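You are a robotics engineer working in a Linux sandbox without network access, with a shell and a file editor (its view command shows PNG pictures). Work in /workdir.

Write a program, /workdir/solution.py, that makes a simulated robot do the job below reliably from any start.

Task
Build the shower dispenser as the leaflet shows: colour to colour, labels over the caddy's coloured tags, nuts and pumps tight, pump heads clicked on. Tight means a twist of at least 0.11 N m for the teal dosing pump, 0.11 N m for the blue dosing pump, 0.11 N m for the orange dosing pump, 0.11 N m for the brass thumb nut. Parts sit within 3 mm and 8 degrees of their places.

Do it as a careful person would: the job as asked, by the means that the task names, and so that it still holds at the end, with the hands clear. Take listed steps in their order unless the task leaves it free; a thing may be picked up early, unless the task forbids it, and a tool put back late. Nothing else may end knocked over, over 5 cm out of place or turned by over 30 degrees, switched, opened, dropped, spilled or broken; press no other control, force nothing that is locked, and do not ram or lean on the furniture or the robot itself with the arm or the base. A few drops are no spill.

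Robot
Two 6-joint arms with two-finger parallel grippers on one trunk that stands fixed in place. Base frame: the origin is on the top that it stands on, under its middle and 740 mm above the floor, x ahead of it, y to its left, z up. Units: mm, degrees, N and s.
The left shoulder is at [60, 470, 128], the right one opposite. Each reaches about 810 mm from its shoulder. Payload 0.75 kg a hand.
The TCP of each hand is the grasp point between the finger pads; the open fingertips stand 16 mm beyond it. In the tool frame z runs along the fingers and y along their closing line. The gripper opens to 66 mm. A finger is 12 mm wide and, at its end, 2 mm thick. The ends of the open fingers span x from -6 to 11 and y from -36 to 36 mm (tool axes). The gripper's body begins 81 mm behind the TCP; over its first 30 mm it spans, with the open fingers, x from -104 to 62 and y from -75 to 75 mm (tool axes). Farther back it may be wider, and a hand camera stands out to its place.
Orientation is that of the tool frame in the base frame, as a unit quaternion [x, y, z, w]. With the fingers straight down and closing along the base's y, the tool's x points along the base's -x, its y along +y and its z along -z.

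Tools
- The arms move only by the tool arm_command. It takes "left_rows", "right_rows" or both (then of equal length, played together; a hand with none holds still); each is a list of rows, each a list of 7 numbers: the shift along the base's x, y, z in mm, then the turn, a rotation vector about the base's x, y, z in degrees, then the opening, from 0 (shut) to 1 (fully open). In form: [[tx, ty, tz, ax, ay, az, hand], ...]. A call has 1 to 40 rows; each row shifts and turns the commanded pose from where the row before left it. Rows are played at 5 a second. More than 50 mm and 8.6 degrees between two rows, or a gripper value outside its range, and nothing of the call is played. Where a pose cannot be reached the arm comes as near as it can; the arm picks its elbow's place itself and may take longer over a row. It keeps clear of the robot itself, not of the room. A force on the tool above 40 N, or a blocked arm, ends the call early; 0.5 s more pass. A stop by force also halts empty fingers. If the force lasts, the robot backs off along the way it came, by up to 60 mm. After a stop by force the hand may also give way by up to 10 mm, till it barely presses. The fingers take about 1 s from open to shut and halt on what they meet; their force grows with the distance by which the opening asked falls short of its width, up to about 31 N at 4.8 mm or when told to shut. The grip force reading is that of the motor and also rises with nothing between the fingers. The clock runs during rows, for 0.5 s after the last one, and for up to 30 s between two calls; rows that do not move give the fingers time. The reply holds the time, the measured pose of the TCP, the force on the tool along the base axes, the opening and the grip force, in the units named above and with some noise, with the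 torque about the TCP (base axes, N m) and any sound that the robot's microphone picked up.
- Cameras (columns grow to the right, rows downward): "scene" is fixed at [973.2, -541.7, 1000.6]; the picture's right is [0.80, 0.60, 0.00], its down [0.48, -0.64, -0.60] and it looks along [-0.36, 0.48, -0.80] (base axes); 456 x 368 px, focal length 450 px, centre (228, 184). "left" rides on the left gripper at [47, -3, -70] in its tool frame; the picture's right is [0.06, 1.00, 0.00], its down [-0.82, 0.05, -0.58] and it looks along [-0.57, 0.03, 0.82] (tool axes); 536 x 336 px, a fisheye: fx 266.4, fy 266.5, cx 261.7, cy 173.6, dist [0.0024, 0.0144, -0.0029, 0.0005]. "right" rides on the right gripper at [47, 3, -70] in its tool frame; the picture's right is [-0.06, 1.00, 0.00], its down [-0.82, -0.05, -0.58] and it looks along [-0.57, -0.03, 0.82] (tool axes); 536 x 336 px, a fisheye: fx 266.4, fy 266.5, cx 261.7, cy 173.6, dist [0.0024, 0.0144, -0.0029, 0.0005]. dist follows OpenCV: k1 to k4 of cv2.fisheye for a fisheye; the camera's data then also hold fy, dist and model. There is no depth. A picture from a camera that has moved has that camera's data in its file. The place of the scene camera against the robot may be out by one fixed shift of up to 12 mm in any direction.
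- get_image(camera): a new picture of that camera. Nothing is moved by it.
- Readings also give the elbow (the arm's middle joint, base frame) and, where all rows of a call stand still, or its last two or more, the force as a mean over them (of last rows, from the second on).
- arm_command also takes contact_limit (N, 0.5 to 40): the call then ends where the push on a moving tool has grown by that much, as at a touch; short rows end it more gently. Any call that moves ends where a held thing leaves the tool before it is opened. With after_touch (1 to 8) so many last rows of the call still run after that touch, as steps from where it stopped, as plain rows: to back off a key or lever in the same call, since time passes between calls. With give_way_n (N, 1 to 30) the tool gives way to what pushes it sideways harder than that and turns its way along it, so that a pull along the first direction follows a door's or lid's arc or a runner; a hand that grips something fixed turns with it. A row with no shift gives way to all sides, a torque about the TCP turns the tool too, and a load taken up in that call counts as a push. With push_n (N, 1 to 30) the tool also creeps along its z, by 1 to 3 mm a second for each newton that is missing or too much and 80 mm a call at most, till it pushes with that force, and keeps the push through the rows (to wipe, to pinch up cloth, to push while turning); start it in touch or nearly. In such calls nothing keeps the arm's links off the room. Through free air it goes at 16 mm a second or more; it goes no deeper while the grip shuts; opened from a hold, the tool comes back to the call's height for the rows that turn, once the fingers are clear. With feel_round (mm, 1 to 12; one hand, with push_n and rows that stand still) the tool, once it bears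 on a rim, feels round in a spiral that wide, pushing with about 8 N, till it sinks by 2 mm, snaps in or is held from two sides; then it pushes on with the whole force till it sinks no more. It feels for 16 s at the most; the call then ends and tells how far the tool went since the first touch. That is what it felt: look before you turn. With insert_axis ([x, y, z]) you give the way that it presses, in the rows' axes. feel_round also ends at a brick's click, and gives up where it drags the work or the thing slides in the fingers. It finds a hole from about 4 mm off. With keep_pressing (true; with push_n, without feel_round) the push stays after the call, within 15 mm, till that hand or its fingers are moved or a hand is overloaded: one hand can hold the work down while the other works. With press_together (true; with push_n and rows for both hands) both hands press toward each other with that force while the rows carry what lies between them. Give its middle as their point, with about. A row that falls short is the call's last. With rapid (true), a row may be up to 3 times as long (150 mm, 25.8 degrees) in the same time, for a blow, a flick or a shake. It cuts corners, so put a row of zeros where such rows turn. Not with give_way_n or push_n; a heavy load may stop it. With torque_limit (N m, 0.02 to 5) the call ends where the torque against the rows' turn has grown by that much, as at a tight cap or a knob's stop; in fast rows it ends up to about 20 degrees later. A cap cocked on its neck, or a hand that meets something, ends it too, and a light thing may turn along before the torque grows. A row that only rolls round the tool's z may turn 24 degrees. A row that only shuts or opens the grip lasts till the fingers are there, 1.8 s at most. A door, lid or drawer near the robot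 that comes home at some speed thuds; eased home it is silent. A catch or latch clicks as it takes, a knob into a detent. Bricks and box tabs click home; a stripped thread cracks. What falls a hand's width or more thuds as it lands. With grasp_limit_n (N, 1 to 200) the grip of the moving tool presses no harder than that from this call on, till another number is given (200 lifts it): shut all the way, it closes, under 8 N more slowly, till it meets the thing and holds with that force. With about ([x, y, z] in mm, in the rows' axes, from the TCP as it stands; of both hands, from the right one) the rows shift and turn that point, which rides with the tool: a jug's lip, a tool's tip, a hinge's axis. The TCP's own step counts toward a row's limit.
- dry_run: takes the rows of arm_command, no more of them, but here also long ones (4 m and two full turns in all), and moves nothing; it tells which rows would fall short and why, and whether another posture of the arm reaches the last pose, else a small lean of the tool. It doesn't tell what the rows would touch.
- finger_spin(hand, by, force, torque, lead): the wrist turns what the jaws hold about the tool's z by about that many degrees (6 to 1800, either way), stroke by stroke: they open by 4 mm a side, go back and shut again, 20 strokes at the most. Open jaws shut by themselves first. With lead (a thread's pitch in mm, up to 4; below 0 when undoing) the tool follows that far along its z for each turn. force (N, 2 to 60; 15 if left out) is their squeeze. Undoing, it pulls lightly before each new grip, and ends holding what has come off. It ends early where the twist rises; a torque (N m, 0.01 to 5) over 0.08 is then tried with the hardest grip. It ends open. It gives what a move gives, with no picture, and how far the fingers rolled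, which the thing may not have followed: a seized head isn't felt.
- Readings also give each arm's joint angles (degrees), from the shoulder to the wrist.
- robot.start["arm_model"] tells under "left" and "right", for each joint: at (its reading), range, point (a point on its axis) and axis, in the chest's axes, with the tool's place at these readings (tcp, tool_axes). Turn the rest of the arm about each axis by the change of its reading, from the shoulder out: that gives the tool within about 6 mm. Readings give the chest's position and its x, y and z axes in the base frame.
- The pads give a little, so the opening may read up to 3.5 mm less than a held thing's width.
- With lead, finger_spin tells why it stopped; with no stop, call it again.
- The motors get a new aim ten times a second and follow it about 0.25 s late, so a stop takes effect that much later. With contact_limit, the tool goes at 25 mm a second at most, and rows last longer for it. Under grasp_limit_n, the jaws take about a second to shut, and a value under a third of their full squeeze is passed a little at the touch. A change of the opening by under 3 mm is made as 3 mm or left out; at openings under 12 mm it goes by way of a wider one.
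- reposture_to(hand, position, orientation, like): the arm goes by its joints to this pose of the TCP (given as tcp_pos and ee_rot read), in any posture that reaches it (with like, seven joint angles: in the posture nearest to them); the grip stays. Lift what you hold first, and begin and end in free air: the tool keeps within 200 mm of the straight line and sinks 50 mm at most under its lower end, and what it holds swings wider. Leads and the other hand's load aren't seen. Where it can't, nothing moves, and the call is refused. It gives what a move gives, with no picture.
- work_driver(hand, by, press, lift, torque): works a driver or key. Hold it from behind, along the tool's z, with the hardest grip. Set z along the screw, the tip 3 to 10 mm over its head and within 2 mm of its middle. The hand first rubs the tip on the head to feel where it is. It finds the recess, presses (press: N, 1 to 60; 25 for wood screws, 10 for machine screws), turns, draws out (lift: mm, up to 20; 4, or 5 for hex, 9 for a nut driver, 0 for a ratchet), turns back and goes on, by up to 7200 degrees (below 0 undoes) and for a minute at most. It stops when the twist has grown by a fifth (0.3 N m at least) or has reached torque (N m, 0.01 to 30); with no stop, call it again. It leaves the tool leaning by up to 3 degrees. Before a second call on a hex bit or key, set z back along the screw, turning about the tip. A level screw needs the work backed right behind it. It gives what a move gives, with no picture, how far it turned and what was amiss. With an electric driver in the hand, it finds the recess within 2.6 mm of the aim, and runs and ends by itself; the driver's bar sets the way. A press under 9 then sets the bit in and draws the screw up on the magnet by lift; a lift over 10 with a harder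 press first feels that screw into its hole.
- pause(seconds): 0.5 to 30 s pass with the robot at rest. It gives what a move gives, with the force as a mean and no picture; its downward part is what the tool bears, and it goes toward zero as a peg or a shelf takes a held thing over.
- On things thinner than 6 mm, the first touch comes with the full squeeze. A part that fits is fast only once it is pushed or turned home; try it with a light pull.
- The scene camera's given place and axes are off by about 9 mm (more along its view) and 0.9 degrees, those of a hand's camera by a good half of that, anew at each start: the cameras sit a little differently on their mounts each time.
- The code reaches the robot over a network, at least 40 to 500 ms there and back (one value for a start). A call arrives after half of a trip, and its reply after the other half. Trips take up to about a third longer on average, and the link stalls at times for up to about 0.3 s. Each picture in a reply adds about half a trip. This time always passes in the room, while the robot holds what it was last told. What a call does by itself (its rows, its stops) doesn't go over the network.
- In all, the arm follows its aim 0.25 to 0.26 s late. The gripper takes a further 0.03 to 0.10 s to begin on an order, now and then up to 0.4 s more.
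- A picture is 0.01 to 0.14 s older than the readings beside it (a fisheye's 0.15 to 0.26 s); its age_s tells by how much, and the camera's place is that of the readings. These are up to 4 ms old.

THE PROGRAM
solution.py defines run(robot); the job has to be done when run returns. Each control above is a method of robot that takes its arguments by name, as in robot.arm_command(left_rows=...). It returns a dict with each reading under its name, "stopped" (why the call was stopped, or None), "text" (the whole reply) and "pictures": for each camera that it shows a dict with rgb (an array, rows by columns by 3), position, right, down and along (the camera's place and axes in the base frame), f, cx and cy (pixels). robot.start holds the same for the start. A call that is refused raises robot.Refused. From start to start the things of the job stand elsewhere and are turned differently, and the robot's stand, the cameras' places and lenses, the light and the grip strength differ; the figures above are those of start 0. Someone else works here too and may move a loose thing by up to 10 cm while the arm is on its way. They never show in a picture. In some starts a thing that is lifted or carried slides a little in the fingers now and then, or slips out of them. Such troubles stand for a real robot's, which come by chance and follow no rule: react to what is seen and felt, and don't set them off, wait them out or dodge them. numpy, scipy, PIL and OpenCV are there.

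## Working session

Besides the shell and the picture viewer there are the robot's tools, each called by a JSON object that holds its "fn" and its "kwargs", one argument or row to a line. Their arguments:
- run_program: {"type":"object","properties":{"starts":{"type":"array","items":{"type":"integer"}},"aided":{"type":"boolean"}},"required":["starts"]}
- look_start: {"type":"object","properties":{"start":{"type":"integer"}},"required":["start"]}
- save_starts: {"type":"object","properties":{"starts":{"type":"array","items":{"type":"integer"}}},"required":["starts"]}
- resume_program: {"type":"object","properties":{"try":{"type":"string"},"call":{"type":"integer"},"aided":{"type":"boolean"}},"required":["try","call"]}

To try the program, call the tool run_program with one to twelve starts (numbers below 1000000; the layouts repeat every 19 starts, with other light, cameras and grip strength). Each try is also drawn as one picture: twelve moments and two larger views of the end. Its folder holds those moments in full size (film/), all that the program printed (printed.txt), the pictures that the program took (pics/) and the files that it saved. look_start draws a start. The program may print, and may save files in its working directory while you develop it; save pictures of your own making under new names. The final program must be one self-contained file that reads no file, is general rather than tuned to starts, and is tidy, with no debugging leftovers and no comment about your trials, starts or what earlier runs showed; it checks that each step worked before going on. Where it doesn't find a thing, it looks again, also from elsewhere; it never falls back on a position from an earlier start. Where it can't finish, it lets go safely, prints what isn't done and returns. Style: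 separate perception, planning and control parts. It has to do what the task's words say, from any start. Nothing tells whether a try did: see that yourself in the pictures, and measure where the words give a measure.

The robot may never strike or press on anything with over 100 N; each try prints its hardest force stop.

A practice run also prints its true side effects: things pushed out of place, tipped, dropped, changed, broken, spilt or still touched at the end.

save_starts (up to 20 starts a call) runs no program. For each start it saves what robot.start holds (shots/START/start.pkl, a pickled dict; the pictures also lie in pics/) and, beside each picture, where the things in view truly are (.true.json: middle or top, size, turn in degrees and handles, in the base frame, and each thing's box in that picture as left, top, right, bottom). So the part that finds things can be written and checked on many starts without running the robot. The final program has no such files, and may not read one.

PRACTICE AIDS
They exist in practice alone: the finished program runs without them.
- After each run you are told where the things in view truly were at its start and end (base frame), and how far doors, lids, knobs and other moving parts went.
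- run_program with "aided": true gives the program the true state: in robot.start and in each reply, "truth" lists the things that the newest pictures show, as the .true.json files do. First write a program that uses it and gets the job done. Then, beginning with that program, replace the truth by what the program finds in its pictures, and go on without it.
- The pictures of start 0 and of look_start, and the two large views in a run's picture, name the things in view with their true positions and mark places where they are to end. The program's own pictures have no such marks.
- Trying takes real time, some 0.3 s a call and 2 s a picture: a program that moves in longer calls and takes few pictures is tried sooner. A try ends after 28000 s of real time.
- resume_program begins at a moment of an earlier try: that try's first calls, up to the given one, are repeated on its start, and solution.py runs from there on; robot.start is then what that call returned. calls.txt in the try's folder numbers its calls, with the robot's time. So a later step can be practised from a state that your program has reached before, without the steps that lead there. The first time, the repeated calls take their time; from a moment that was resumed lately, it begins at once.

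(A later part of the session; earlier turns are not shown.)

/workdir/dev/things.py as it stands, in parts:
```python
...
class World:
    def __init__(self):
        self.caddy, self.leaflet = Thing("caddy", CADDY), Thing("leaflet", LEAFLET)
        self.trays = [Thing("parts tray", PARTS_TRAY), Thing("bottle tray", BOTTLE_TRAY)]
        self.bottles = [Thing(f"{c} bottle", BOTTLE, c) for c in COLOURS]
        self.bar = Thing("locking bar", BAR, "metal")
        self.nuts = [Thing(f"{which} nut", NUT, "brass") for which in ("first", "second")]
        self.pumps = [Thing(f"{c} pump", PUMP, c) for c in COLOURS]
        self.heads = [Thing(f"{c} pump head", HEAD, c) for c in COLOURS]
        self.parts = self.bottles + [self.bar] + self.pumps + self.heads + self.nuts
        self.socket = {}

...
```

```bash
cd /workdir/dev; for s in 3007 3008 3010; do echo == $s; sed -n '/DROPPED/,$p' ../runs/046_start$s/log.txt | grep -E "^#" | grep -vE "below|lookout|settled|CHECKP|SETBACK|inspect|arrived|label" | sed 's/ caddy \[.*//; s/pump head/head/' | cut -c1-165; done
```

```text
== 3007
#77 DROPPED teal bottle [492.0 -61.2 41.3] || true [488.0, -112.0, 24.0] yaw -4.0 tilt 90
#85 relocate teal bottle False 0.42 [492.4 -93.4 20.5] [0.1 1.0 0.0] || true [488.0, -112.0, 24.0] yaw -4.0 tilt 90
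#87 plan teal bottle 27 inf 22.00 None (left 24 [450.0 -135.0])
#90 seen teal bottle left True [0.4 -1.8 3.3 -0.2 -1.3 0.6] 0.26
#93 gripped [0.4 -0.3 -0.6 0.0 -0.2 -0.1] 0.00 24
#105 relocate teal bottle False 0.47 [492.1 -104.5 21.1] [-0.1 -1.0 -0.0] || true [488.0, -112.0, 24.0] yaw -4.0 tilt 90
#107 plan teal bottle 14 inf 17.90 None (right 24 [350.0 -360.0])
#109 seen teal bottle right True [-1.1 0.4 1.5 -0.0 0.3 0.0] 0.53
#113 gripped [-0.1 0.9 -0.9 0.3 -0.1 0.0] 20.60 24
#117 load True [-0.4 -0.9 3.1 -0.9 1.4 1.2] (0.55 0.48) 20.60
#118 set down [0.4 1.1 -0.7 0.5 -0.0 -0.2]
#121 lies [1.6 -3.3 -0.3 -0.2 0.3 1.4] 0.46
#121 plan teal bottle 315 0.20 inf (right 24 [-0.0 -0.0 -1.0]) None
#123 seen teal bottle right True [0.2 0.7 0.5 -0.1 0.0 -0.9] 0.53
#126 gripped [-0.9 -0.1 -0.9 -0.1 0.0 -0.3] 22.40 24
#128 plan teal bottle 1 0.00 inf (right 23.90 [0.0 -0.0 -1.0]) None
#154 RESULT ok teal bottle || true [-66.   -0.2   9. ] yaw -1 tilt 0
#157 seen teal head left True [0.3 -0.6 -0.5 0.1 0.1 -0.1] 0.65
#160 gripped [-0.2 -0.6 -1.3 0.2 0.1 0.1] 21.90 23
#167 DROPPED teal head [490.0 81.3 61.7] || true [477.0, 153.0, 9.0] yaw 3.0 tilt 180
#175 relocate teal head False 0.65 [479.8 144.3 8.9] [-0.0 0.0 1.0] || true [477.0, 153.0, 9.0] yaw 3.0 tilt 180
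#175 plan teal head 89 9.21 inf (left 23 [-0.2 -0.3 -0.9]) None
#177 seen teal head left True [-0.1 -0.1 0.4 0.0 -0.0 -5.9] 0.61
#181 gripped [-0.1 1.0 -0.9 0.1 -0.1 0.0] 22.10 23
#183 plan teal head 1 7.73 inf (left 23.60 [-0.2 -0.3 -0.9]) None
#186 HELD [-65.1 0.5 179.6 -0.1 -0.3 2.0] || true [-65.8   0.1 181. ] yaw -177 tilt 179
#190 set down [1.0 0.3 -1.0 -0.1 -0.1 0.2]
#193 lies [0.3 -0.7 0.8 0.0 0.1 2.7] 0.61
#194 RESULT ok teal head || true [301.0, 435.0, 9.0] yaw -178.0 tilt 180
#196 seen second nut left True [-0.1 0.5 -0.2 -0.1 0.2 0.0] 0.70
#199 gripped [0.3 -1.3 -2.1 -0.2 -0.1 0.1] 23.40 25.60
#201 load True [0.3 0.2 -2.0 -0.2 -0.0 0.0] (0.65 0.58) 23.40
#206 DROPPED second nut [499.5 82.3 63.3] || true [573.0, 159.0, 13.0] yaw 35.0 tilt 86
#214 relocate second nut False 0.55 [579.2 160.5 7.8] [-0.0 -0.0 1.0] || true [573.0, 159.0, 13.0] yaw 35.0 tilt 86
#214 plan second nut 2 37.56 41.80 (left 25.60 [-0.0 -0.2 -1.0]) (left 25.60 [500.0 135.0])
#216 seen second nut left False [0.0 0.0 0.0 0.0 0.0 0.0] 0.00
#225 relocate second nut False 0.58 [577.7 159.9 7.8] [-0.0 -0.0 1.0] || true [573.0, 159.0, 13.0] yaw 35.0 tilt 86
#225 plan second nut 1 37.51 41.73 (left 25.60 [-0.0 -0.2 -1.0]) (left 25.60 [500.0 135.0])
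#227 seen second nut left False [0.0 0.0 0.0 0.0 0.0 0.0] 0.00
#236 relocate second nut False 0.59 [577.7 160.1 7.8] [-0.0 -0.0 1.0] || true [573.0, 159.0, 13.0] yaw 35.0 tilt 86
#236 plan second nut 4 16.77 inf (left 25.60 [0.2 -0.3 -0.9]) None
#238 seen second nut left False [0.0 0.0 0.0 0.0 0.0 0.0] 0.00
#249 relocate second nut False 0.56 [577.8 159.9 7.8] [-0.0 -0.0 1.0] || true [573.0, 159.0, 13.0] yaw 35.0 tilt 86
#249 plan second nut 2 38.74 42.96 (left 25.60 [0.0 -0.2 -1.0]) (left 25.60 [500.0 135.0])
#251 seen second nut left True [-6.4 5.7 -0.1 -0.1 0.0 0.0] 0.34
#255 gripped [-0.5 -2.3 -2.8 -0.0 -0.2 -0.3] 15.40 25.60
#267 relocate second nut False 0.54 [572.5 153.2 7.7] [-0.0 -0.0 1.0] || true [568.0, 153.0, 13.0] yaw -3.0 tilt 86
#267 plan second nut 10 24.13 inf (left 25.60 [0.5 0.1 -0.9]) None
#269 seen second nut left True [-0.2 1.7 0.1 -0.2 -0.1 -0.0] 0.41
#272 gripped [-0.6 -0.1 -1.8 0.4 0.1 0.1] 26.70 25.60
#274 plan second nut 1 0.00 inf (left 28.20 [0.5 0.1 -0.9]) None
#276 SLID (0.07 -0.03 0.59)
#276 load True [-19.0 -1.3 1.4 1.1 -40.4 -3.6] (0.07 -0.03 0.59) 15.20
#277 HELD [128.3 -20.1 139.7 -43.7 16.9 103.4] || true [124.3 -14.8 145. ] yaw -60 tilt 90
#279 load True [2.5 -1.0 -3.6 0.5 -0.8 -1.3] (0.68 0.63) 15.20
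#280 set down [-0.8 -1.2 -1.8 0.2 0.0 -0.2]
#284 lies [3.1 2.9 -10.3 2.3 4.0 7.0] 0.39
#285 RESULT ok second nut || true [300.0, 316.0, 13.0] yaw 87.0 tilt 86
== 3008
#98 DROPPED teal bottle [524.8 -82.7 41.3] || true [519.0, -183.0, 24.0] yaw 57.0 tilt 90
#106 relocate teal bottle False 0.52 [517.5 -177.8 22.2] [-0.5 -0.8 -0.0] || true [519.0, -183.0, 24.0] yaw 57.0 tilt 90
#106 plan teal bottle 3 50.17 31.40 (right 24 [0.8 0.5 -0.3]) (right 24 [450.0 -90.0])
#108 seen teal bottle right True [0.6 1.0 1.4 -0.2 0.1 -0.2] 0.46
#111 gripped [0.4 0.4 -0.5 0.2 0.0 -0.4] 21.80 24
#113 load True [-0.7 -0.6 2.1 2.5 0.2 -0.2] (0.66 0.66) 21.80
#116 set down [1.1 1.9 0.1 0.1 0.4 0.0]
#120 lies [1.9 0.8 -0.6 0.0 0.0 -1.9] 0.50
#120 plan teal bottle 213 0.88 inf (right 24 [-0.0 -0.2 -1.0]) None
#122 seen teal bottle right True [1.1 0.1 -0.3 0.4 -0.0 1.7] 0.54
#125 gripped [-0.1 0.2 -0.9 0.1 0.0 0.1] 22.30 24
#127 plan teal bottle 1 0.00 inf (right 23.80 [-0.0 -0.2 -1.0]) None
#155 RESULT ok teal bottle || true [-67.   0.   9.] yaw 1 tilt 0
#158 seen teal head left True [-0.2 -0.2 -0.6 -0.0 0.0 0.3] 0.71
#162 gripped [-1.5 0.8 -2.8 0.3 0.4 0.1] 21.80 23
#169 DROPPED teal head [486.7 82.0 68.1] || true [407.0, 40.0, 9.0] yaw 54.0 tilt 180
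#177 relocate teal head False 0.59 [408.4 36.9 9.3] [0.0 0.0 1.0] || true [407.0, 40.0, 9.0] yaw 54.0 tilt 180
#177 plan teal head 26 27.80 inf (right 23 [-0.2 -0.7 -0.6]) None
#180 seen teal head right True [-1.4 1.4 -0.2 -0.2 -0.5 -51.5] 0.45
#183 gripped [0.7 1.3 1.5 0.3 -0.1 -0.0] 21.40 23
#185 load True [0.4 0.1 -0.9 -2.6 0.9 -2.1] (0.57 0.56) 21.40
#185 plan teal head 1 1000.00 6.68 (right 22.90 [-0.2 -0.7 -0.6]) (right 22.90 [450.0 -90.0])
#188 set down [-2.0 2.7 -0.2 -0.4 0.3 0.3]
#192 lies [-0.8 2.1 0.1 -0.2 -0.1 18.7] 0.46
#192 plan teal head 75 3.68 inf (right 23 [-0.0 -0.2 -1.0]) None
#194 seen teal head right True [1.1 -0.8 -0.3 0.1 -0.3 -15.6] 0.72
#197 gripped [0.0 0.6 0.9 0.1 -0.2 0.2] 21.80 23
#199 load True [0.8 0.1 -2.2 0.0 -0.0 2.4] (0.62 0.60) 21.80
#199 plan teal head 1 0.57 inf (right 23.30 [-0.0 -0.2 -1.0]) None
#201 load True [-1.2 -0.2 2.3 0.2 0.1 -2.0] (0.53 0.50) 21.80
#202 HELD [-64.8 1.2 177.6 -0.1 -0.3 2.0] || true [-65.    0.3 178. ] yaw -177 tilt 179
#204 load True [1.0 0.1 -1.9 -0.6 -0.3 2.4] (0.65 0.62) 21.80
#205 set down [-0.1 -0.1 2.8 -0.2 0.1 -0.0]
#208 lies [-0.2 0.4 -0.0 0.2 -0.3 1.2] 0.69
#209 RESULT ok teal head || true [306.0, -549.0, 9.0] yaw -177.0 tilt 180
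#212 seen second nut left True [-0.7 -0.1 -0.1 0.3 -0.1 0.0] 0.69
#216 held back [0.0 0.0 0.1 -0.4 -0.8 0.3]
#218 gripped [-3.9 -3.6 -2.4 0.1 0.4 -0.2] 23.10 25.60
#220 load True [-2.4 -0.0 -0.4 0.1 -0.1 -0.1] (0.78 0.29) 23.10
#225 DROPPED second nut [498.6 82.4 69.6] || true [494.0, 160.0, 13.0] yaw -23.0 tilt 86
#233 relocate second nut False 0.57 [487.3 162.9 12.8] [0.9 -0.4 0.1] || true [494.0, 160.0, 13.0] yaw -23.0 tilt 86
#233 plan second nut 1 inf 34.05 None (left 25.60 [448.9 97.9])
#235 seen second nut left True [-0.8 0.5 0.5 -0.5 -0.7 -0.4] 0.69
#238 gripped [1.3 -0.3 0.8 -0.6 -0.4 -0.1] 24.80 25.60
#240 load True [1.9 0.1 0.4 0.2 -2.6 0.2] (0.73 0.55) 24.80
#243 set down [3.2 -0.8 4.3 -0.6 -0.5 -0.1]
#247 lies [3.0 0.4 -0.3 0.1 0.3 0.1] 0.70
#247 plan second nut 7 20.65 inf (right 25.60 [-0.6 0.0 -0.8]) None
#250 seen second nut right True [0.2 0.0 -0.1 1.7 -0.1 -1.5] 0.64
#253 gripped [0.6 1.5 2.2 0.1 -0.1 -0.0] 24.80 25.60
#255 load True [-0.8 -0.1 1.2 0.1 -3.0 0.2] (0.83 0.82) 24.80
#255 plan second nut 1 0.35 inf (right 26.30 [-0.7 0.0 -0.7]) None
#257 load True [0.3 0.1 -0.6 -2.3 2.8 3.0] (0.84 0.83) 24.80
#258 HELD [119.7 1.5 147.8 -3.7 -0.2 176.3] || true [119.   1. 150.] yaw -2 tilt 5
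#260 load True [0.4 -0.1 -0.7 2.4 0.8 -1.4] (0.70 0.66) 24.80
#261 set down [-0.5 0.4 0.7 -0.4 -0.5 0.1]
#265 lies [-0.6 -0.0 0.3 -0.0 0.0 0.0] 0.56
#266 RESULT ok second nut || true [305.0, -451.0, 8.0] yaw -62.0 tilt 0
== 3010
#76 DROPPED blue bottle [528.2 -92.8 41.5] || true [474.0, -101.0, 24.0] yaw 8.0 tilt 90
#84 relocate blue bottle False 0.45 [476.9 -103.7 22.6] [-1.0 -0.1 0.0] || true [474.0, -101.0, 24.0] yaw 8.0 tilt 90
#87 plan blue bottle 3 inf 31.99 None (right 48 [450.0 135.0])
#90 seen blue bottle right True [-0.6 -0.1 1.4 0.4 -0.4 -0.1] 0.52
#93 gripped [1.3 1.1 0.1 0.1 -0.3 -0.1] 46.90 48
#98 set down [0.9 0.4 -0.6 0.3 0.1 -0.2]
#101 lies [1.8 0.2 -0.5 -0.1 -0.0 0.1] 0.59
#101 plan blue bottle 203 2.48 inf (left 24 [0.0 0.0 -1.0]) None
#104 seen blue bottle left True [0.7 1.4 0.5 0.2 0.2 0.7] 0.44
#107 gripped [0.7 -0.8 2.3 0.1 -0.3 -0.2] 22.00 24
#109 plan blue bottle 1 2.38 inf (left 23.50 [-0.0 0.0 -1.0]) None
#135 RESULT ok blue bottle || true [1. 0. 9.] yaw 0 tilt 0
#137 seen teal head left True [-0.5 0.2 -0.9 0.1 -0.0 0.2] 0.71
#140 gripped [-0.2 0.6 -1.5 0.1 -0.0 0.4] 22.00 23
#147 DROPPED teal head [485.3 82.7 74.5] || true [484.0, 70.0, 9.0] yaw 64.0 tilt 90
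#155 relocate teal head False 0.44 [478.2 59.3 9.2] [0.0 0.0 1.0] || true [484.0, 70.0, 9.0] yaw 64.0 tilt 90
#155 plan teal head 60 10.40 inf (right 23 [0.1 -0.5 -0.9]) None
#158 seen teal head right False [0.0 0.0 0.0 0.0 0.0 0.0] 0.00
#167 relocate teal head False 0.45 [477.8 59.2 9.3] [0.0 0.0 1.0] || true [484.0, 70.0, 9.0] yaw 64.0 tilt 90
#167 plan teal head 61 10.06 inf (right 23 [0.1 -0.5 -0.9]) None
#170 seen teal head right False [0.0 0.0 0.0 0.0 0.0 0.0] 0.00
#179 relocate teal head False 0.44 [477.8 59.4 9.3] [0.0 0.0 1.0] || true [484.0, 70.0, 9.0] yaw 64.0 tilt 90
#179 plan teal head 61 10.22 inf (right 23 [0.1 -0.5 -0.9]) None
#182 seen teal head right False [0.0 0.0 0.0 0.0 0.0 0.0] 0.00
#191 relocate teal head False 0.45 [477.7 59.3 9.3] [0.0 0.0 1.0] || true [484.0, 70.0, 9.0] yaw 64.0 tilt 90
#191 plan teal head 61 10.63 inf (right 23 [0.1 -0.5 -0.9]) None
#194 seen teal head right False [0.0 0.0 0.0 0.0 0.0 0.0] 0.00
#203 relocate teal head False 0.44 [477.8 59.4 9.3] [0.0 0.0 1.0] || true [484.0, 70.0, 9.0] yaw 64.0 tilt 90
#203 plan teal head 61 10.50 inf (right 23 [0.1 -0.5 -0.9]) None
#206 seen teal head right False [0.0 0.0 0.0 0.0 0.0 0.0] 0.00
#215 relocate teal head False 0.45 [477.9 59.2 9.2] [0.0 0.0 1.0] || true [484.0, 70.0, 9.0] yaw 64.0 tilt 90
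#215 RESULT failed teal head 301, in grasp
#217 seen second nut left True [-0.4 -0.3 -0.1 -0.0 -0.1 0.0] 0.72
#221 gripped [-0.4 -0.4 -2.3 -0.1 -0.1 -0.0] 24.50 25.60
#228 DROPPED second nut [496.9 82.9 70.0] || true [558.0, 169.0, 13.0] yaw 49.0 tilt 86
#236 relocate second nut False 0.58 [559.9 166.8 8.0] [-0.0 0.0 1.0] || true [558.0, 169.0, 13.0] yaw 49.0 tilt 86
#236 plan second nut 81 4.07 inf (left 25.60 [0.1 -0.2 -1.0]) None
#238 seen second nut left False [0.0 0.0 0.0 0.0 0.0 0.0] 0.00
#247 relocate second nut False 0.63 [559.1 165.8 7.9] [-0.0 -0.0 1.0] || true [558.0, 169.0, 13.0] yaw 49.0 tilt 86
#247 plan second nut 79 4.16 inf (left 25.60 [0.2 0.1 -1.0]) None
#249 seen second nut left True [-5.4 4.4 -0.2 0.2 -0.1 0.0] 0.40
#252 gripped [0.4 0.1 -0.8 0.2 0.1 -0.0] 15.40 25.60
#264 relocate second nut False 0.61 [556.7 167.8 8.0] [-0.0 0.0 1.0] || true [556.0, 171.0, 13.0] yaw 30.0 tilt 86
#264 plan second nut 99 4.11 inf (left 25.60 [0.1 -0.2 -1.0]) None
#266 seen second nut left False [0.0 0.0 0.0 0.0 0.0 0.0] 0.00
#275 relocate second nut False 0.58 [557.4 167.9 7.9] [-0.0 0.0 1.0] || true [556.0, 171.0, 13.0] yaw 30.0 tilt 86
#275 plan second nut 97 4.12 inf (left 25.60 [0.2 0.0 -1.0]) None
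#277 seen second nut left True [-3.7 5.2 -0.4 0.1 -0.1 -0.0] 0.38
#280 gripped [-0.6 1.0 -2.6 0.0 0.3 0.2] 15.40 25.60
#292 relocate second nut False 0.53 [555.4 170.8 7.9] [0.0 0.0 1.0] || true [554.0, 174.0, 13.0] yaw 6.0 tilt 86
#292 plan second nut 93 4.15 inf (left 25.60 [0.2 0.1 -1.0]) None
#294 seen second nut left True [-0.5 0.3 -0.3 0.1 0.1 0.0] 0.30
#297 gripped [0.4 0.0 -2.1 0.2 -0.0 0.0] 15.40 25.60
#309 relocate second nut False 0.61 [559.7 168.9 8.0] [-0.0 -0.0 1.0] || true [558.0, 172.0, 13.0] yaw 39.0 tilt 86
#309 RESULT failed second nut line 2301, in grasp
```

```bash
cd /workdir/dev && ls && wc -l geo.py kin.py shapes.py things.py room.py camera.py calib.py eyes.py plan.py grasp.py control.py job.py && ls ../ | head -30
```

```text
build.py
cache1.py
calib.py
cam0.py
camera.py
control.py
crop.py
devlib.py
e1.py
e2.py
e3.py
e_d.py
e_d2.py
e_d3.py
e_h.py
e_u.py
ed.py
ends.py
explore_lib.py
eyes.py
f1.py
f2.py
f3.py
f4.py
f5.py
f6.py
f7.py
fake.py
final.sh
geo.py
grasp.py
head.txt
job.py
kin.py
lg
m1.py
m2.py
m3.py
m4.py
m5.py
m_a.py
m_b.py
m_c.py
m_d.py
m_f.py
m_id.py
m_survey.py
main.py
meas.py
mk.sh
names.py
old
plan.py
room.py
shapes.py
shapes0.py
sheet.py
spy.py
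st1.py
st_h.py
st_l.py
st_u.py
st_u2.py
st_u3.py
strip.py
t1.py
t12.py
t13.py
t14.py
t15.py
t16.py
t17.py
t18.py
t2.py
t3.py
t4.py
t5.py
t6.py
t7.py
t8.py
t9.py
t_385.py
t_drop.py
t_e.py
t_h2.py
t_ly.py
t_u.py
t_x.py
ta1.py
ta2.py
ta3.py
tb1.py
tb2.py
tb3.py
tb4.py
tb5.py
tb6.py
tc.py
tf1.py
tg1.py
tg10.py
tg2.py
tg3.py
tg4.py
tg5.py
tg6.py
tg7.py
tg8.py
tg9.py
th1.py
things.py
things0.py
ti1.py
ti2.py
ti3.py
tj1.py
tk1.py
tm1.py
tn1.py
tn2.py
tn3.py
top.py
tp1.py
tp2.py
tp3.py
tp4.py
tp5.py
tp6.py
tq1.py
truthlib.py
ts1.py
ts2.py
ts3.py
tw1.py
tx.py
upics.py
v1.py
v2.py
   135 geo.py
    89 kin.py
   102 shapes.py
   259 things.py
    76 room.py
   199 camera.py
   103 calib.py
   431 eyes.py
   153 plan.py
   232 grasp.py
   183 control.py
   835 job.py
  2797 total
__pycache__
dev
pics
runs
shots
solution.py
start0
```

```bash
cd /workdir/dev && cat eyes.py
```

```text
from calib import *
# ======================================================================================
# Perception: finding things
# ======================================================================================

CELL = 4.0
TABLE = np.stack(np.meshgrid(np.arange(200, 800, CELL), np.arange(-720, 720, CELL), indexing="ij"), -1)


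def in_the_way(view, others, point, radius):
    """Those of the placed shapes that may hide something within radius of the point, in the camera's frame."""
    back = inv(view.camera)
    ray, near = apply(back, point), []
    for shape, T in others + view.carried:
        middle = apply(back @ T, shape.middle)
        if length(middle - ray * np.clip(middle @ ray / (ray @ ray), 0, 1)) < shape.radius + radius:
            near.append((shape, back @ T))
    return near


def in_plain_sight(view, points, others):
    seen = view.sees(view.pixels_of(points))
    local = apply(inv(view.camera), points)
    for shape, T in in_the_way(view, others, points.mean(0), np.ptp(points, axis=0).max()):
        seen &= ~shape.hides(inv(T)[:3, 3], apply(inv(T), local))
    return seen


def best_views(views, point, radius, others, count):
    """The views that show most of what lies round a point, and show it largest."""
    points = point + radius * np.array([(0, 0, 0), X, -X, Y, -Y, 0.5 * Z])
    worth = [in_plain_sight(v, points, others).mean() ** 2 * v.focal[0] / (length(v.camera[:3, 3] - point) + 150)
             for v in views]
    return [views[k] for k in np.argsort(worth)[::-1][:count] if worth[k] > 0]


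def search(views, shape, poses, shifts, step, others):
    """The best of the poses, each moved by each shift, with its agreement with the pictures (up to 1)."""
    total, count = np.zeros((2, len(poses), len(shifts)))
    for view in views:
        back = inv(view.camera)
        hiding = in_the_way(view, others, apply(poses[0], shape.middle), shape.radius)
        for k, T in enumerate(poses):
            t, c = match_shifts(view, shape, back @ T, shifts @ back[:3, :3].T, step, hiding)
            total[k] += t
            count[k] += c
    scores = total / (count + 0.25)
    k, j = np.unravel_index(scores.argmax(), scores.shape)
    return shifted(poses[k], shifts[j]), scores[k, j]


def level_shifts(reach, step):
    return np.array([(a, b, 0) for a in grid(reach, step) for b in grid(reach, step)])


def turn_step(shape, step):
    return math.degrees(1.5 * step / shape.radius)


def turned(T, yaw, pivot):
    """A pose turned about the upright through a point of its own."""
    return pose(rz(yaw) @ T[:3, :3], apply(T, pivot)) @ pose(p=-pivot)


def narrow(views, shape, T, reach, turn, others):
    """Searches round a pose on the level, in ever finer steps."""
    step = max(reach / 6, 1.5)
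    while True:
        poses = [turned(T, yaw, shape.middle) for yaw in grid(turn, turn_step(shape, step))]
        T, score = search(views, shape, poses, level_shifts(reach, step), step, others)
        if step <= 2.5:
            return T, score
        reach, turn, step = 1.2 * step, min(turn, turn_step(shape, step)), step / 2.5


def sightings(views, shape, T, sigma, slack, others, good=0.45):
    """Fits the shape, which is within slack of the pose T, to each picture that shows enough of it."""
    found = []
    for view in views:
        middle = apply(T, shape.middle)
        spread = np.clip(slack * view.focal[0] / length(view.camera[:3, 3] - middle), 1.5, 7)
        seen = sight(view, shape, inv(view.camera) @ T, sigma, spread, in_the_way(view, others, middle, shape.radius))
        if seen and seen.quality > good and seen.count >= 20:
            found.append(seen)
    return found


def rest_sigma(kind, T):
    """How far a resting thing's pose may be from a guess, as a twist in its own frame."""
    if not upright(T) or kind is BAR:
        return np.r_[np.abs(T[:3, :3].T) @ (5, 5, 2), (3, 1, 3) if kind is BAR else (6, 6, 1)]
    return np.array([5, 5, 0.7, 0.3, 0.3, 6 if kind.period else 0.1])


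def open_table(view, others, height):
    """Where over the table, at that height, none of the placed shapes stands in the camera's way."""
    mask, eye = np.ones(TABLE.shape[:2], np.uint8), view.camera[:3, 3]
    for corners in (apply(T, outline) for shape, T in others for outline in shape.outlines):
        if corners[:, 2].max() > height + 10:
            rays = np.c_[corners[:, :2], corners[:, 2].clip(height, eye[2] - 20)] - eye
            shadow = eye[:2] + rays[:, :2] * (height - eye[2]) / rays[:, 2:]
            cells = np.round((shadow - TABLE[0, 0]) / CELL).astype(np.int32)
            cv2.fillConvexPoly(mask, cv2.convexHull(cells[:, ::-1].copy()), 0)
    return mask


def spots(views, thing, others):
    """Places on the table that stand out in a part's colour, the most striking first."""
    points = np.dstack([TABLE, np.full(TABLE.shape[:2], thing.kind.rests[0].height + 2.0)]).astype(np.float32)
    size, total, count = thing.kind.bulk / 6, 0.0, 0.0
    for view in views:
        local = apply(inv(view.camera), points).astype(np.float32)
        pixels = view.project(local)
        seen = view.sees(pixels).astype(np.float32)
        level = seen * sample(cv2.GaussianBlur(view.painted(thing.paint), (0, 0), 1), pixels)
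        near, wide = (cv2.GaussianBlur(level, (0, 0), s) / (cv2.GaussianBlur(seen, (0, 0), s) + 0.01)
                      for s in (size, 4 * size))
        weight = seen * np.minimum(view.focal[0] / np.linalg.norm(local, axis=2), 1) ** 2
        weight *= open_table(view, others, points[0, 0, 2])
        total, count = total + weight * np.sqrt(np.maximum(near - wide, 0)), count + weight
    score = cv2.GaussianBlur((total / (count + 0.1)).astype(np.float32), (0, 0), 1)
    peaks = np.argwhere((score == cv2.dilate(score, np.ones((9, 9)))) & (score > 0.15))
    return [points[i, j].astype(float) for i, j in sorted(peaks, key=lambda p: -score[tuple(p)])]


def allot(fits):
    """Of some (proof, pose, sightings, thing) fits, those that agree best with the pictures if each thing has one
    place, and each place one thing."""
    things, places, best = list({fit[3]: None for fit in fits}), [], {}
    for fit in sorted(fits, key=lambda fit: -fit[0]):
        _, T, _, thing = fit
        heart = apply(T, thing.kind.heart)
        places.append((thing.shape, inv(T)))
        place = next(k for k, (shape, back) in enumerate(places) if k == len(places) - 1 or shape.holds(apply(back, heart), 4))
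        best.setdefault((things.index(thing), place), fit)
    proofs = np.zeros((len(things), len(places)))
    for cell, fit in best.items():
        proofs[cell] = fit[0] ** 2
    return [best[cell] for cell in zip(*linear_sum_assignment(proofs, maximize=True)) if cell in best]


def face_picture(view, T, middle, width, height, others):
    """An upright patch that faces the -y of the pose T, as a view shows it: its colours, where it is in plain sight,
    and the view's pixels to the millimetre across it."""
    points = apply(T, np.stack(np.meshgrid(grid(width / 2, 1.5), [0], grid(height / 2, 1.5)), -1)[0] + middle)
    ray = view.camera[:3, 3] - apply(T, middle)
    facing = -unit(ray) @ T[:3, 1]
    seen = np.zeros(points.shape[:2], bool)
    if facing > 0.15:
        seen = in_plain_sight(view, points.reshape(-1, 3), others).reshape(seen.shape)
    return sample(view.rgb, view.pixels_of(points)), seen, facing * view.focal[0] / length(ray)


def print_evidence(colours, seen, resolution):
    """How strongly a face's picture shows print (above 0) or a plain surface (below 0)."""
    mask = cv2.erode(seen.astype(np.uint8), np.ones((5, 5), np.uint8)).astype(np.float32)
    if mask.mean() < 0.4:
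        return 0.0
    fine, coarse = (cv2.GaussianBlur(np.log(colours + 12) * mask[..., None], (0, 0), s)
                    / (cv2.GaussianBlur(mask, (0, 0), s)[..., None] + 1e-6) for s in (1, 4))
    detail = np.percentile(np.abs(fine - coarse)[mask > 0].max(1), 70)
    return float(np.clip(3 * math.log(detail / 0.055 + 1e-6), -2, 2)) * min(1.0, resolution / 0.3)


class Eyes:
    """Takes pictures, keeps the models of arms and cameras true, and tells the world where things are."""

    def __init__(self, robot, world, arms):
        self.robot, self.world, self.arms = robot, world, arms
        self.scene = SceneModel()
        self.groups = []

    def view(self, picture, arm=None):
        view = View(picture)
        view.model = arm.model if arm else self.scene
        if arm:
            view.joints = (arm.q + joints_near(arm.side, view.given @ inv(arm.model.given_mount), arm.q)) / 2
            view.weight, view.opening = weight_torques(arm.side, view.joints), arm.width
        else:
            view.doubt = (2.0, 0.1)
        self.place(view)
        return view

    def take(self, arm=None):
        time.sleep(0.2)
        name = arm.side if arm else "scene"
        return self.view(self.robot.get_image(camera=name)["pictures"][name], arm)

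    def place(self, view):
        """Sets a view's camera by its model, and blanks out the hand's own fingers."""
        view.camera = view.model.camera(view)
        if view.model is not self.scene:
            view.fingers = finger_shape(round(view.opening, 1))
            view.blank(apply(inv(view.model.mount()), np.array(view.fingers.outlines)))

    def recalibrate(self, views):
        poses = calibrate([arm.model for arm in self.arms] + [self.scene], self.groups)
        self.groups = [(T, sigma, seen) for T, (_, sigma, seen) in zip(poses, self.groups)]
        for view in views:
            self.place(view)
        return poses

    def learn_fingers(self, views):
        """Finds where each hand's camera sits against its fingers."""
        shifts = np.array(list(itertools.product(grid(12, 2), grid(12, 2), grid(15, 3))))
        for arm in self.arms:
            found, guess = [], inv(arm.model.mount())
            for view in (v.unblanked() for v in views if v.model is arm.model and len(found) < 4):
                scores = match_shifts(view, view.fingers, guess, shifts @ guess[:3, :3].T, 2)[0]
                start = guess @ pose(p=shifts[scores.argmax()])
                seen = sight(view, view.fingers, guess, (8, 8, 12, 0.5, 0.5, 0.8), 5, start=start)
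                found += [seen] if seen and seen.quality > 0.7 else []
            self.groups.append((None, np.ones(6), found))
        self.recalibrate(views)

    def learn_arms(self, views):
        """Calibrates arms and cameras on pictures of the caddy on the table; tells whether enough of them served."""
        caddy, found = self.world.caddy, {}
        self.groups.append(None)
        for reach, view in itertools.product((45, 8), views):
            if best_views([view], caddy.heart(), 60, [], 1):
                T, _ = narrow([view], caddy.shape, caddy.T, reach, reach / 4.5, [])
                seen = sightings([view], caddy.shape, T, (8, 8, 12, 4, 4, 4), 8 if reach > 10 else 3, [], 0.55)
                if seen and seen[0].count > 80:
                    found[id(view)] = seen[0]
                    self.groups[-1] = (caddy.T, np.array([30, 30, 0.1, 0.02, 0.02, 5]), list(found.values()))
                    caddy.T = levelled(self.recalibrate(views)[-1])
        if not found:
            self.groups.pop()
        note("arms", [sum(s.view.model is arm.model and s.misfit < 6 for s in found.values()) for arm in self.arms])  #D
        return all(sum(s.view.model is arm.model and s.misfit < 6 for s in found.values()) >= 2 for arm in self.arms)

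    def learn_from_parts(self, views):
        """Carries the calibration on over the table, with the things that were found there."""
        found = [t for t in self.world.things(self.world.caddy, self.world.leaflet) if t.seen]
        self.groups += [(t.T, rest_sigma(t.kind, t.T) * (3, 3, 1, 1, 1, 1) if upright(t.T) else rest_sigma(t.kind, t.T), t.seen)
                        for t in found]
        for thing, T in zip([self.world.caddy] + found, self.recalibrate(views)[-len(found) - 1:]):
            thing.T = T

    def fit(self, thing, T, views, slack=3.0):
        """Fits a loose thing near the pose T: its pose, the sightings, and how well the pictures bear it out."""
        others, sigma = self.world.placed(thing), rest_sigma(thing.kind, T)
        views = best_views(views, apply(T, thing.kind.heart), thing.kind.bulk, others, 5)
        guess, seen = T, []
        for width in (slack, 1.0):
            seen = sightings(views, thing.shape, T, sigma, width, others)
            T = fuse(guess, sigma, seen)
        proof = search(views[:3], thing.shape, [T], np.zeros((1, 3)), 1.5, others)[1] if seen else 0.0
        return T, seen, proof

    def leads(self, thing, views, seeds, reach):
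        """The best fit of a loose thing round each promising seed, in any way that it can lie."""
        kind, others = thing.kind, self.world.placed(thing)
        step, rough, fits = min(reach / 2.6, 0.25 * kind.bulk + 2.5, 14), [], []
        for seed in seeds:
            heart = apply(self.world.resting(kind, kind.rests[0], seed, 0), kind.heart)
            near = best_views(views, heart, max(reach / 2, kind.bulk), others, 3)
            for rest in kind.rests if near else ():
                headings = np.linspace(0, rest.period, 1 + int(rest.period / turn_step(thing.shape, step)), endpoint=False)
                for sector in np.array_split(headings, 1 + kind.bulk // 30):
                    poses = [self.world.resting(kind, rest, seed, heading) for heading in sector]
                    T, score = search(near, thing.shape, poses, level_shifts(reach, step), step, others)
                    rough.append((score * rest.odds, T, near, rest))
        rough.sort(key=lambda lead: -lead[0])
        for _, T, near, rest in (lead for lead in rough[:7] if lead[0] > 0.5 * rough[0][0]):
            T, _ = narrow(near, thing.shape, T, 1.2 * step, turn_step(thing.shape, step), others)
            T, seen, proof = self.fit(thing, T, views)
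            fits.append((proof * rest.odds, T, seen))
        return fits

    def find(self, things, views, seeds=None, reach=None):
        """Searches the pictures for loose things, round the seeds or wherever their colours show. Things that are not
        found are left without a pose."""
        fits = []
        for thing in things:
            thing.T, thing.proof = None, 0.0
        for thing in things:
            starts = seeds
            if seeds is None:
                starts = spots(views, thing, self.world.placed())
                starts = [p for p in starts if not self.world.taken(p, 0.4 * thing.kind.bulk)][:7]
                if self.world.bar.seat is not None:
                    starts += [apply(self.world.bar.T, (x, y, 15)) for x in grid(120, 20) for y in (-9, 9)]
            fits += [(*fit, thing) for fit in self.leads(thing, views, starts, reach or 0.9 * thing.kind.bulk)]
        free = [(proof, T, seen, thing) for proof, T, seen, thing in fits if proof > 0.2
                and not (thing.kind in PART_KINDS and self.world.taken(apply(T, thing.kind.heart), 0.4 * thing.kind.bulk))]
        self.fits = free  #D
        for proof, T, seen, thing in allot(free):
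            thing.T, thing.seen, thing.proof = T, seen, proof

    def read_tags(self, views):
        """Turns the caddy's frame so that the tags are on its -y, and notes each colour's socket, if they show."""
        world, options = self.world, []
        for T in (world.caddy.T, world.caddy.T @ pose(rz(180))):
            levels = []
            for x in SOCKETS:
                faces = [face_picture(view, T, TAG + x * X, 34, 8, world.placed(world.caddy)) for view in views]
                colours = np.concatenate([colours[seen] for colours, seen, _ in faces])
                weights = np.concatenate([np.full(seen.sum(), resolution ** 2) for _, seen, resolution in faces])
                levels.append({c: paintness(c, colours) @ weights / (weights.sum() + 5) for c in COLOURS})
            options += [([level[c] for level, c in zip(levels, order)], T, order) for order in itertools.permutations(COLOURS)]
        options.sort(key=lambda option: -sum(option[0]))
        levels, T, order = options[0]
        if min(levels) > 0.12 and sum(levels) - sum(options[1][0]) > 0.3:
            world.caddy.T, world.socket = T, dict(zip(order, SOCKETS))

    def label_evidence(self, bottle, T, views):
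        others = self.world.placed(bottle)
        return sum(print_evidence(*face_picture(view, T, LABEL, 26, 72, others)) for view in views)

    def read_label(self, bottle, views):
        """Turns a bottle's frame so that its label is on its -y. Returns the poses of the faces that are in doubt."""
        faces = [bottle.T @ pose(rz(90 * k)) for k in range(4)]
        evidence = np.array([self.label_evidence(bottle, T, views) for T in faces])
        order = np.argsort(-evidence)
        bottle.T = faces[order[0]]
        doubtful = [faces[k] for k in order if evidence[k] > evidence[order[0]] - 1.6]
        return doubtful if len(doubtful) > 1 else []

    def refit(self, thing, shape, guess, sigma, views, reach, turn):
        """The pose of a shape that has moved by no more than reach and turn from a guess, and its proof."""
        with_it = self.world.fitted() if thing is self.world.caddy else []
        others = self.world.placed(thing, *with_it, *[arm.load for arm in self.arms])
        T, _ = narrow(views, shape, guess, reach, turn, others)
        guess = guess if reach < 10 else T
        for slack in (2.5, 1.0):
            seen = sightings(views, shape, T, sigma, slack, others)
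            T = fuse(guess, sigma, seen)
        self.proof = search(views, shape, [T], np.zeros((1, 3)), 1.5, others)[1] if seen else 0.0  #D
        return T, search(views, shape, [T], np.zeros((1, 3)), 1.5, others)[1] if seen else 0.0

    def check(self, thing, views, least=0.25, doubt=6.0):
        """Whether a loose thing is still where it was thought to be, and turned within about doubt of that; its pose
        is set to what these views show."""
        turn = math.degrees(8 / thing.shape.radius) if thing.kind.period or not upright(thing.T) else 0
        sigma = np.minimum(rest_sigma(thing.kind, thing.T), np.repeat((NEVER, doubt), 3))
        T, proof = self.refit(thing, thing.shape, thing.T, sigma, views, 8, turn)
        if thing.kind is PUMP and not upright(T):
            end_for_end = self.refit(thing, thing.shape, turned(thing.T, 180, PUMP.heart), sigma, views, 8, turn)
            T, proof = end_for_end if end_for_end[1] > max(1.3 * proof, 0.48) else (T, proof)
        if proof > least:
            thing.T = T
        return proof > least

    def check_fitted(self, part, views):
        """Whether a part is still upright near its place on the caddy; its pose is set to what these views show. A head
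        is sought only close by, lest its pump's collar be taken for it."""
        reach, shift = (1.5, (1, 1, 0.3)) if part.kind is HEAD else (8, (3, 3, 1.5))
        T, proof = self.refit(part, part.shape, part.T, (*shift, 0.3, 0.3, 4 if part.kind.period else 0.1), views, reach, 0)
        if proof > 0.25:
            part.T = pose(rz(azimuth(T[:, 0])), T[:3, 3])
        return proof > 0.25

    def check_caddy(self, views, reaches=(8,)):
        """Follows the caddy, with all that is fitted to it, in case it has been shifted; tells whether it shows."""
        world, whole = self.world, self.world.assembly()
        fits = [self.refit(world.caddy, whole, levelled(world.caddy.T), (6, 6, 1.2, 0.2, 0.2, 3), views, reach, reach / 3)
                for reach in reaches]
        T, proof = max(fits, key=lambda fit: fit[1])
        self.proof = proof  #D
        if proof > 0.22:
            world.put_caddy(T)
        return proof > 0.22

    def anchor(self, views):
        """Sets each view's camera by the caddy in its picture, so that parts can be measured against the caddy."""
        world, whole = self.world, self.world.assembly()
        for view in views:
            for seen in sightings([view], whole, world.caddy.T, (2, 2, 2, 0.4, 0.4, 0.4), 2.5,
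                                  world.placed(world.caddy, *world.fitted())):
                view.camera = world.caddy.T @ inv(seen.fitted)

    def measure(self, part, views):
        """The pose of a part that was put on the caddy about as part.T, but may be higher, lower or askew; None if
        it is not there."""
        others, fits = self.world.placed(part), []
        shifts = np.array(list(itertools.product(grid(4.5, 1.5), grid(4.5, 1.5), np.arange(-7.5, 22, 1.5))))
        attitudes = [([rz(yaw) for yaw in ((0, -12, 12) if part.kind is HEAD else (0,))], 1.0)]
        for lean in {BAR: (4,), HEAD: (11, 30, 48)}.get(part.kind, (11,)):
            attitudes.append(([rot(lean * rz(heading) @ Y) for heading in range(0, 360, 180 if part.kind is BAR else 30)], 0.85))
        for turns, odds in attitudes:
            T = guess = search(views, part.shape, [part.T @ pose(R) for R in turns], shifts, 1.5, others)[0]
            sigma = (3, 3, 3, 4, 4, 8 if part.kind.period else 0.1)
            for slack in (2.5, 1.0):
                seen = sightings(views, part.shape, T, sigma, slack, others)
                T = fuse(guess, sigma, seen)
            fits += [(odds * search(views, part.shape, [T], np.zeros((1, 3)), 1.5, others)[1], T)] if seen else []
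        proof, T = max(fits + [(0.22, None)], key=lambda fit: fit[0])
        self.proof = proof  #D
        return T

    def check_load(self, arm, view, trust=1.0):
        """Whether the hand's camera sees its load. arm.grip is set to how the load lies in the fingers, unless the old
        one, with that much trust, fits as well. A tilt hardly shows, so a part that stood upright is taken to have
        kept its attitude unless it has plainly slid."""
        part, tool, bare = arm.load, inv(arm.model.mount()), view.unblanked()
        fingers, pads = [(view.fingers, tool)], pose(p=(PAD_MIDDLE, 0, 5))

        def scores(T, shifts):
            total, count = match_shifts(bare, part.shape, T, shifts, 1.5, fingers)
            return total / (count + 0.1)

        def fitted(grip, reach, swing, pitch):
            sigma = spread_about(inv(grip) @ pads, (4, 0.5, 4, 0.25, pitch, 1.5 if pitch > 1 else 0.25))
            sigma += np.diag([0, 0, 0, 0, 0, 1.5 ** 2])
            shifts = np.array([(a, 0, b) for a in grid(reach, 1.5) for b in grid(reach, 1.5)]) @ tool[:3, :3].T
            poses = [tool @ pads @ pose(ry(a)) @ inv(pads) @ grip for a in grid(swing, turn_step(part.shape, 2))]
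            rough = np.array([scores(T, shifts) for T in poses])
            k, j = np.unravel_index(rough.argmax(), rough.shape)
            start = shifted(poses[k], shifts[j])
            seen = sight(bare, part.shape, start if reach > 10 else tool @ grip, sigma, 5, fingers, start)
            if seen is None:
                return 0.0, None
            return scores(seen.fitted, np.zeros((1, 3)))[0] * min(1.0, seen.quality / 0.6), inv(tool) @ seen.fitted

        proof, grip = fitted(arm.taken.grip, 4.5, *((0, 0.25) if arm.taken.level else (9 if part.kind is BAR else 6, 6)))
        kept = (1.0 if part.kind is BAR else trust) * scores(tool @ arm.grip, np.zeros((1, 3)))[0]
        self.proof = (proof, kept)  #D
        if max(proof, kept) < 0.5:
            slid, elsewhere = fitted(arm.taken.grip, 15, 36, 6)
            self.proof += (slid,)  #D
            if 0.68 * slid > max(proof, kept, 0.18):
                proof, grip, arm.taken = slid, elsewhere, arm.taken._replace(grip=elsewhere, level=False)
                note("SLID", self.proof)  #D
        if proof > max(kept, 0.18):
            arm.grip = grip
            arm.taken = arm.taken._replace(grip=grip) if part.kind is BAR else arm.taken
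        part.T = arm.tool() @ arm.grip
        view.carried = [(part.shape, part.T)]
        return max(proof, kept) > 0.18
```

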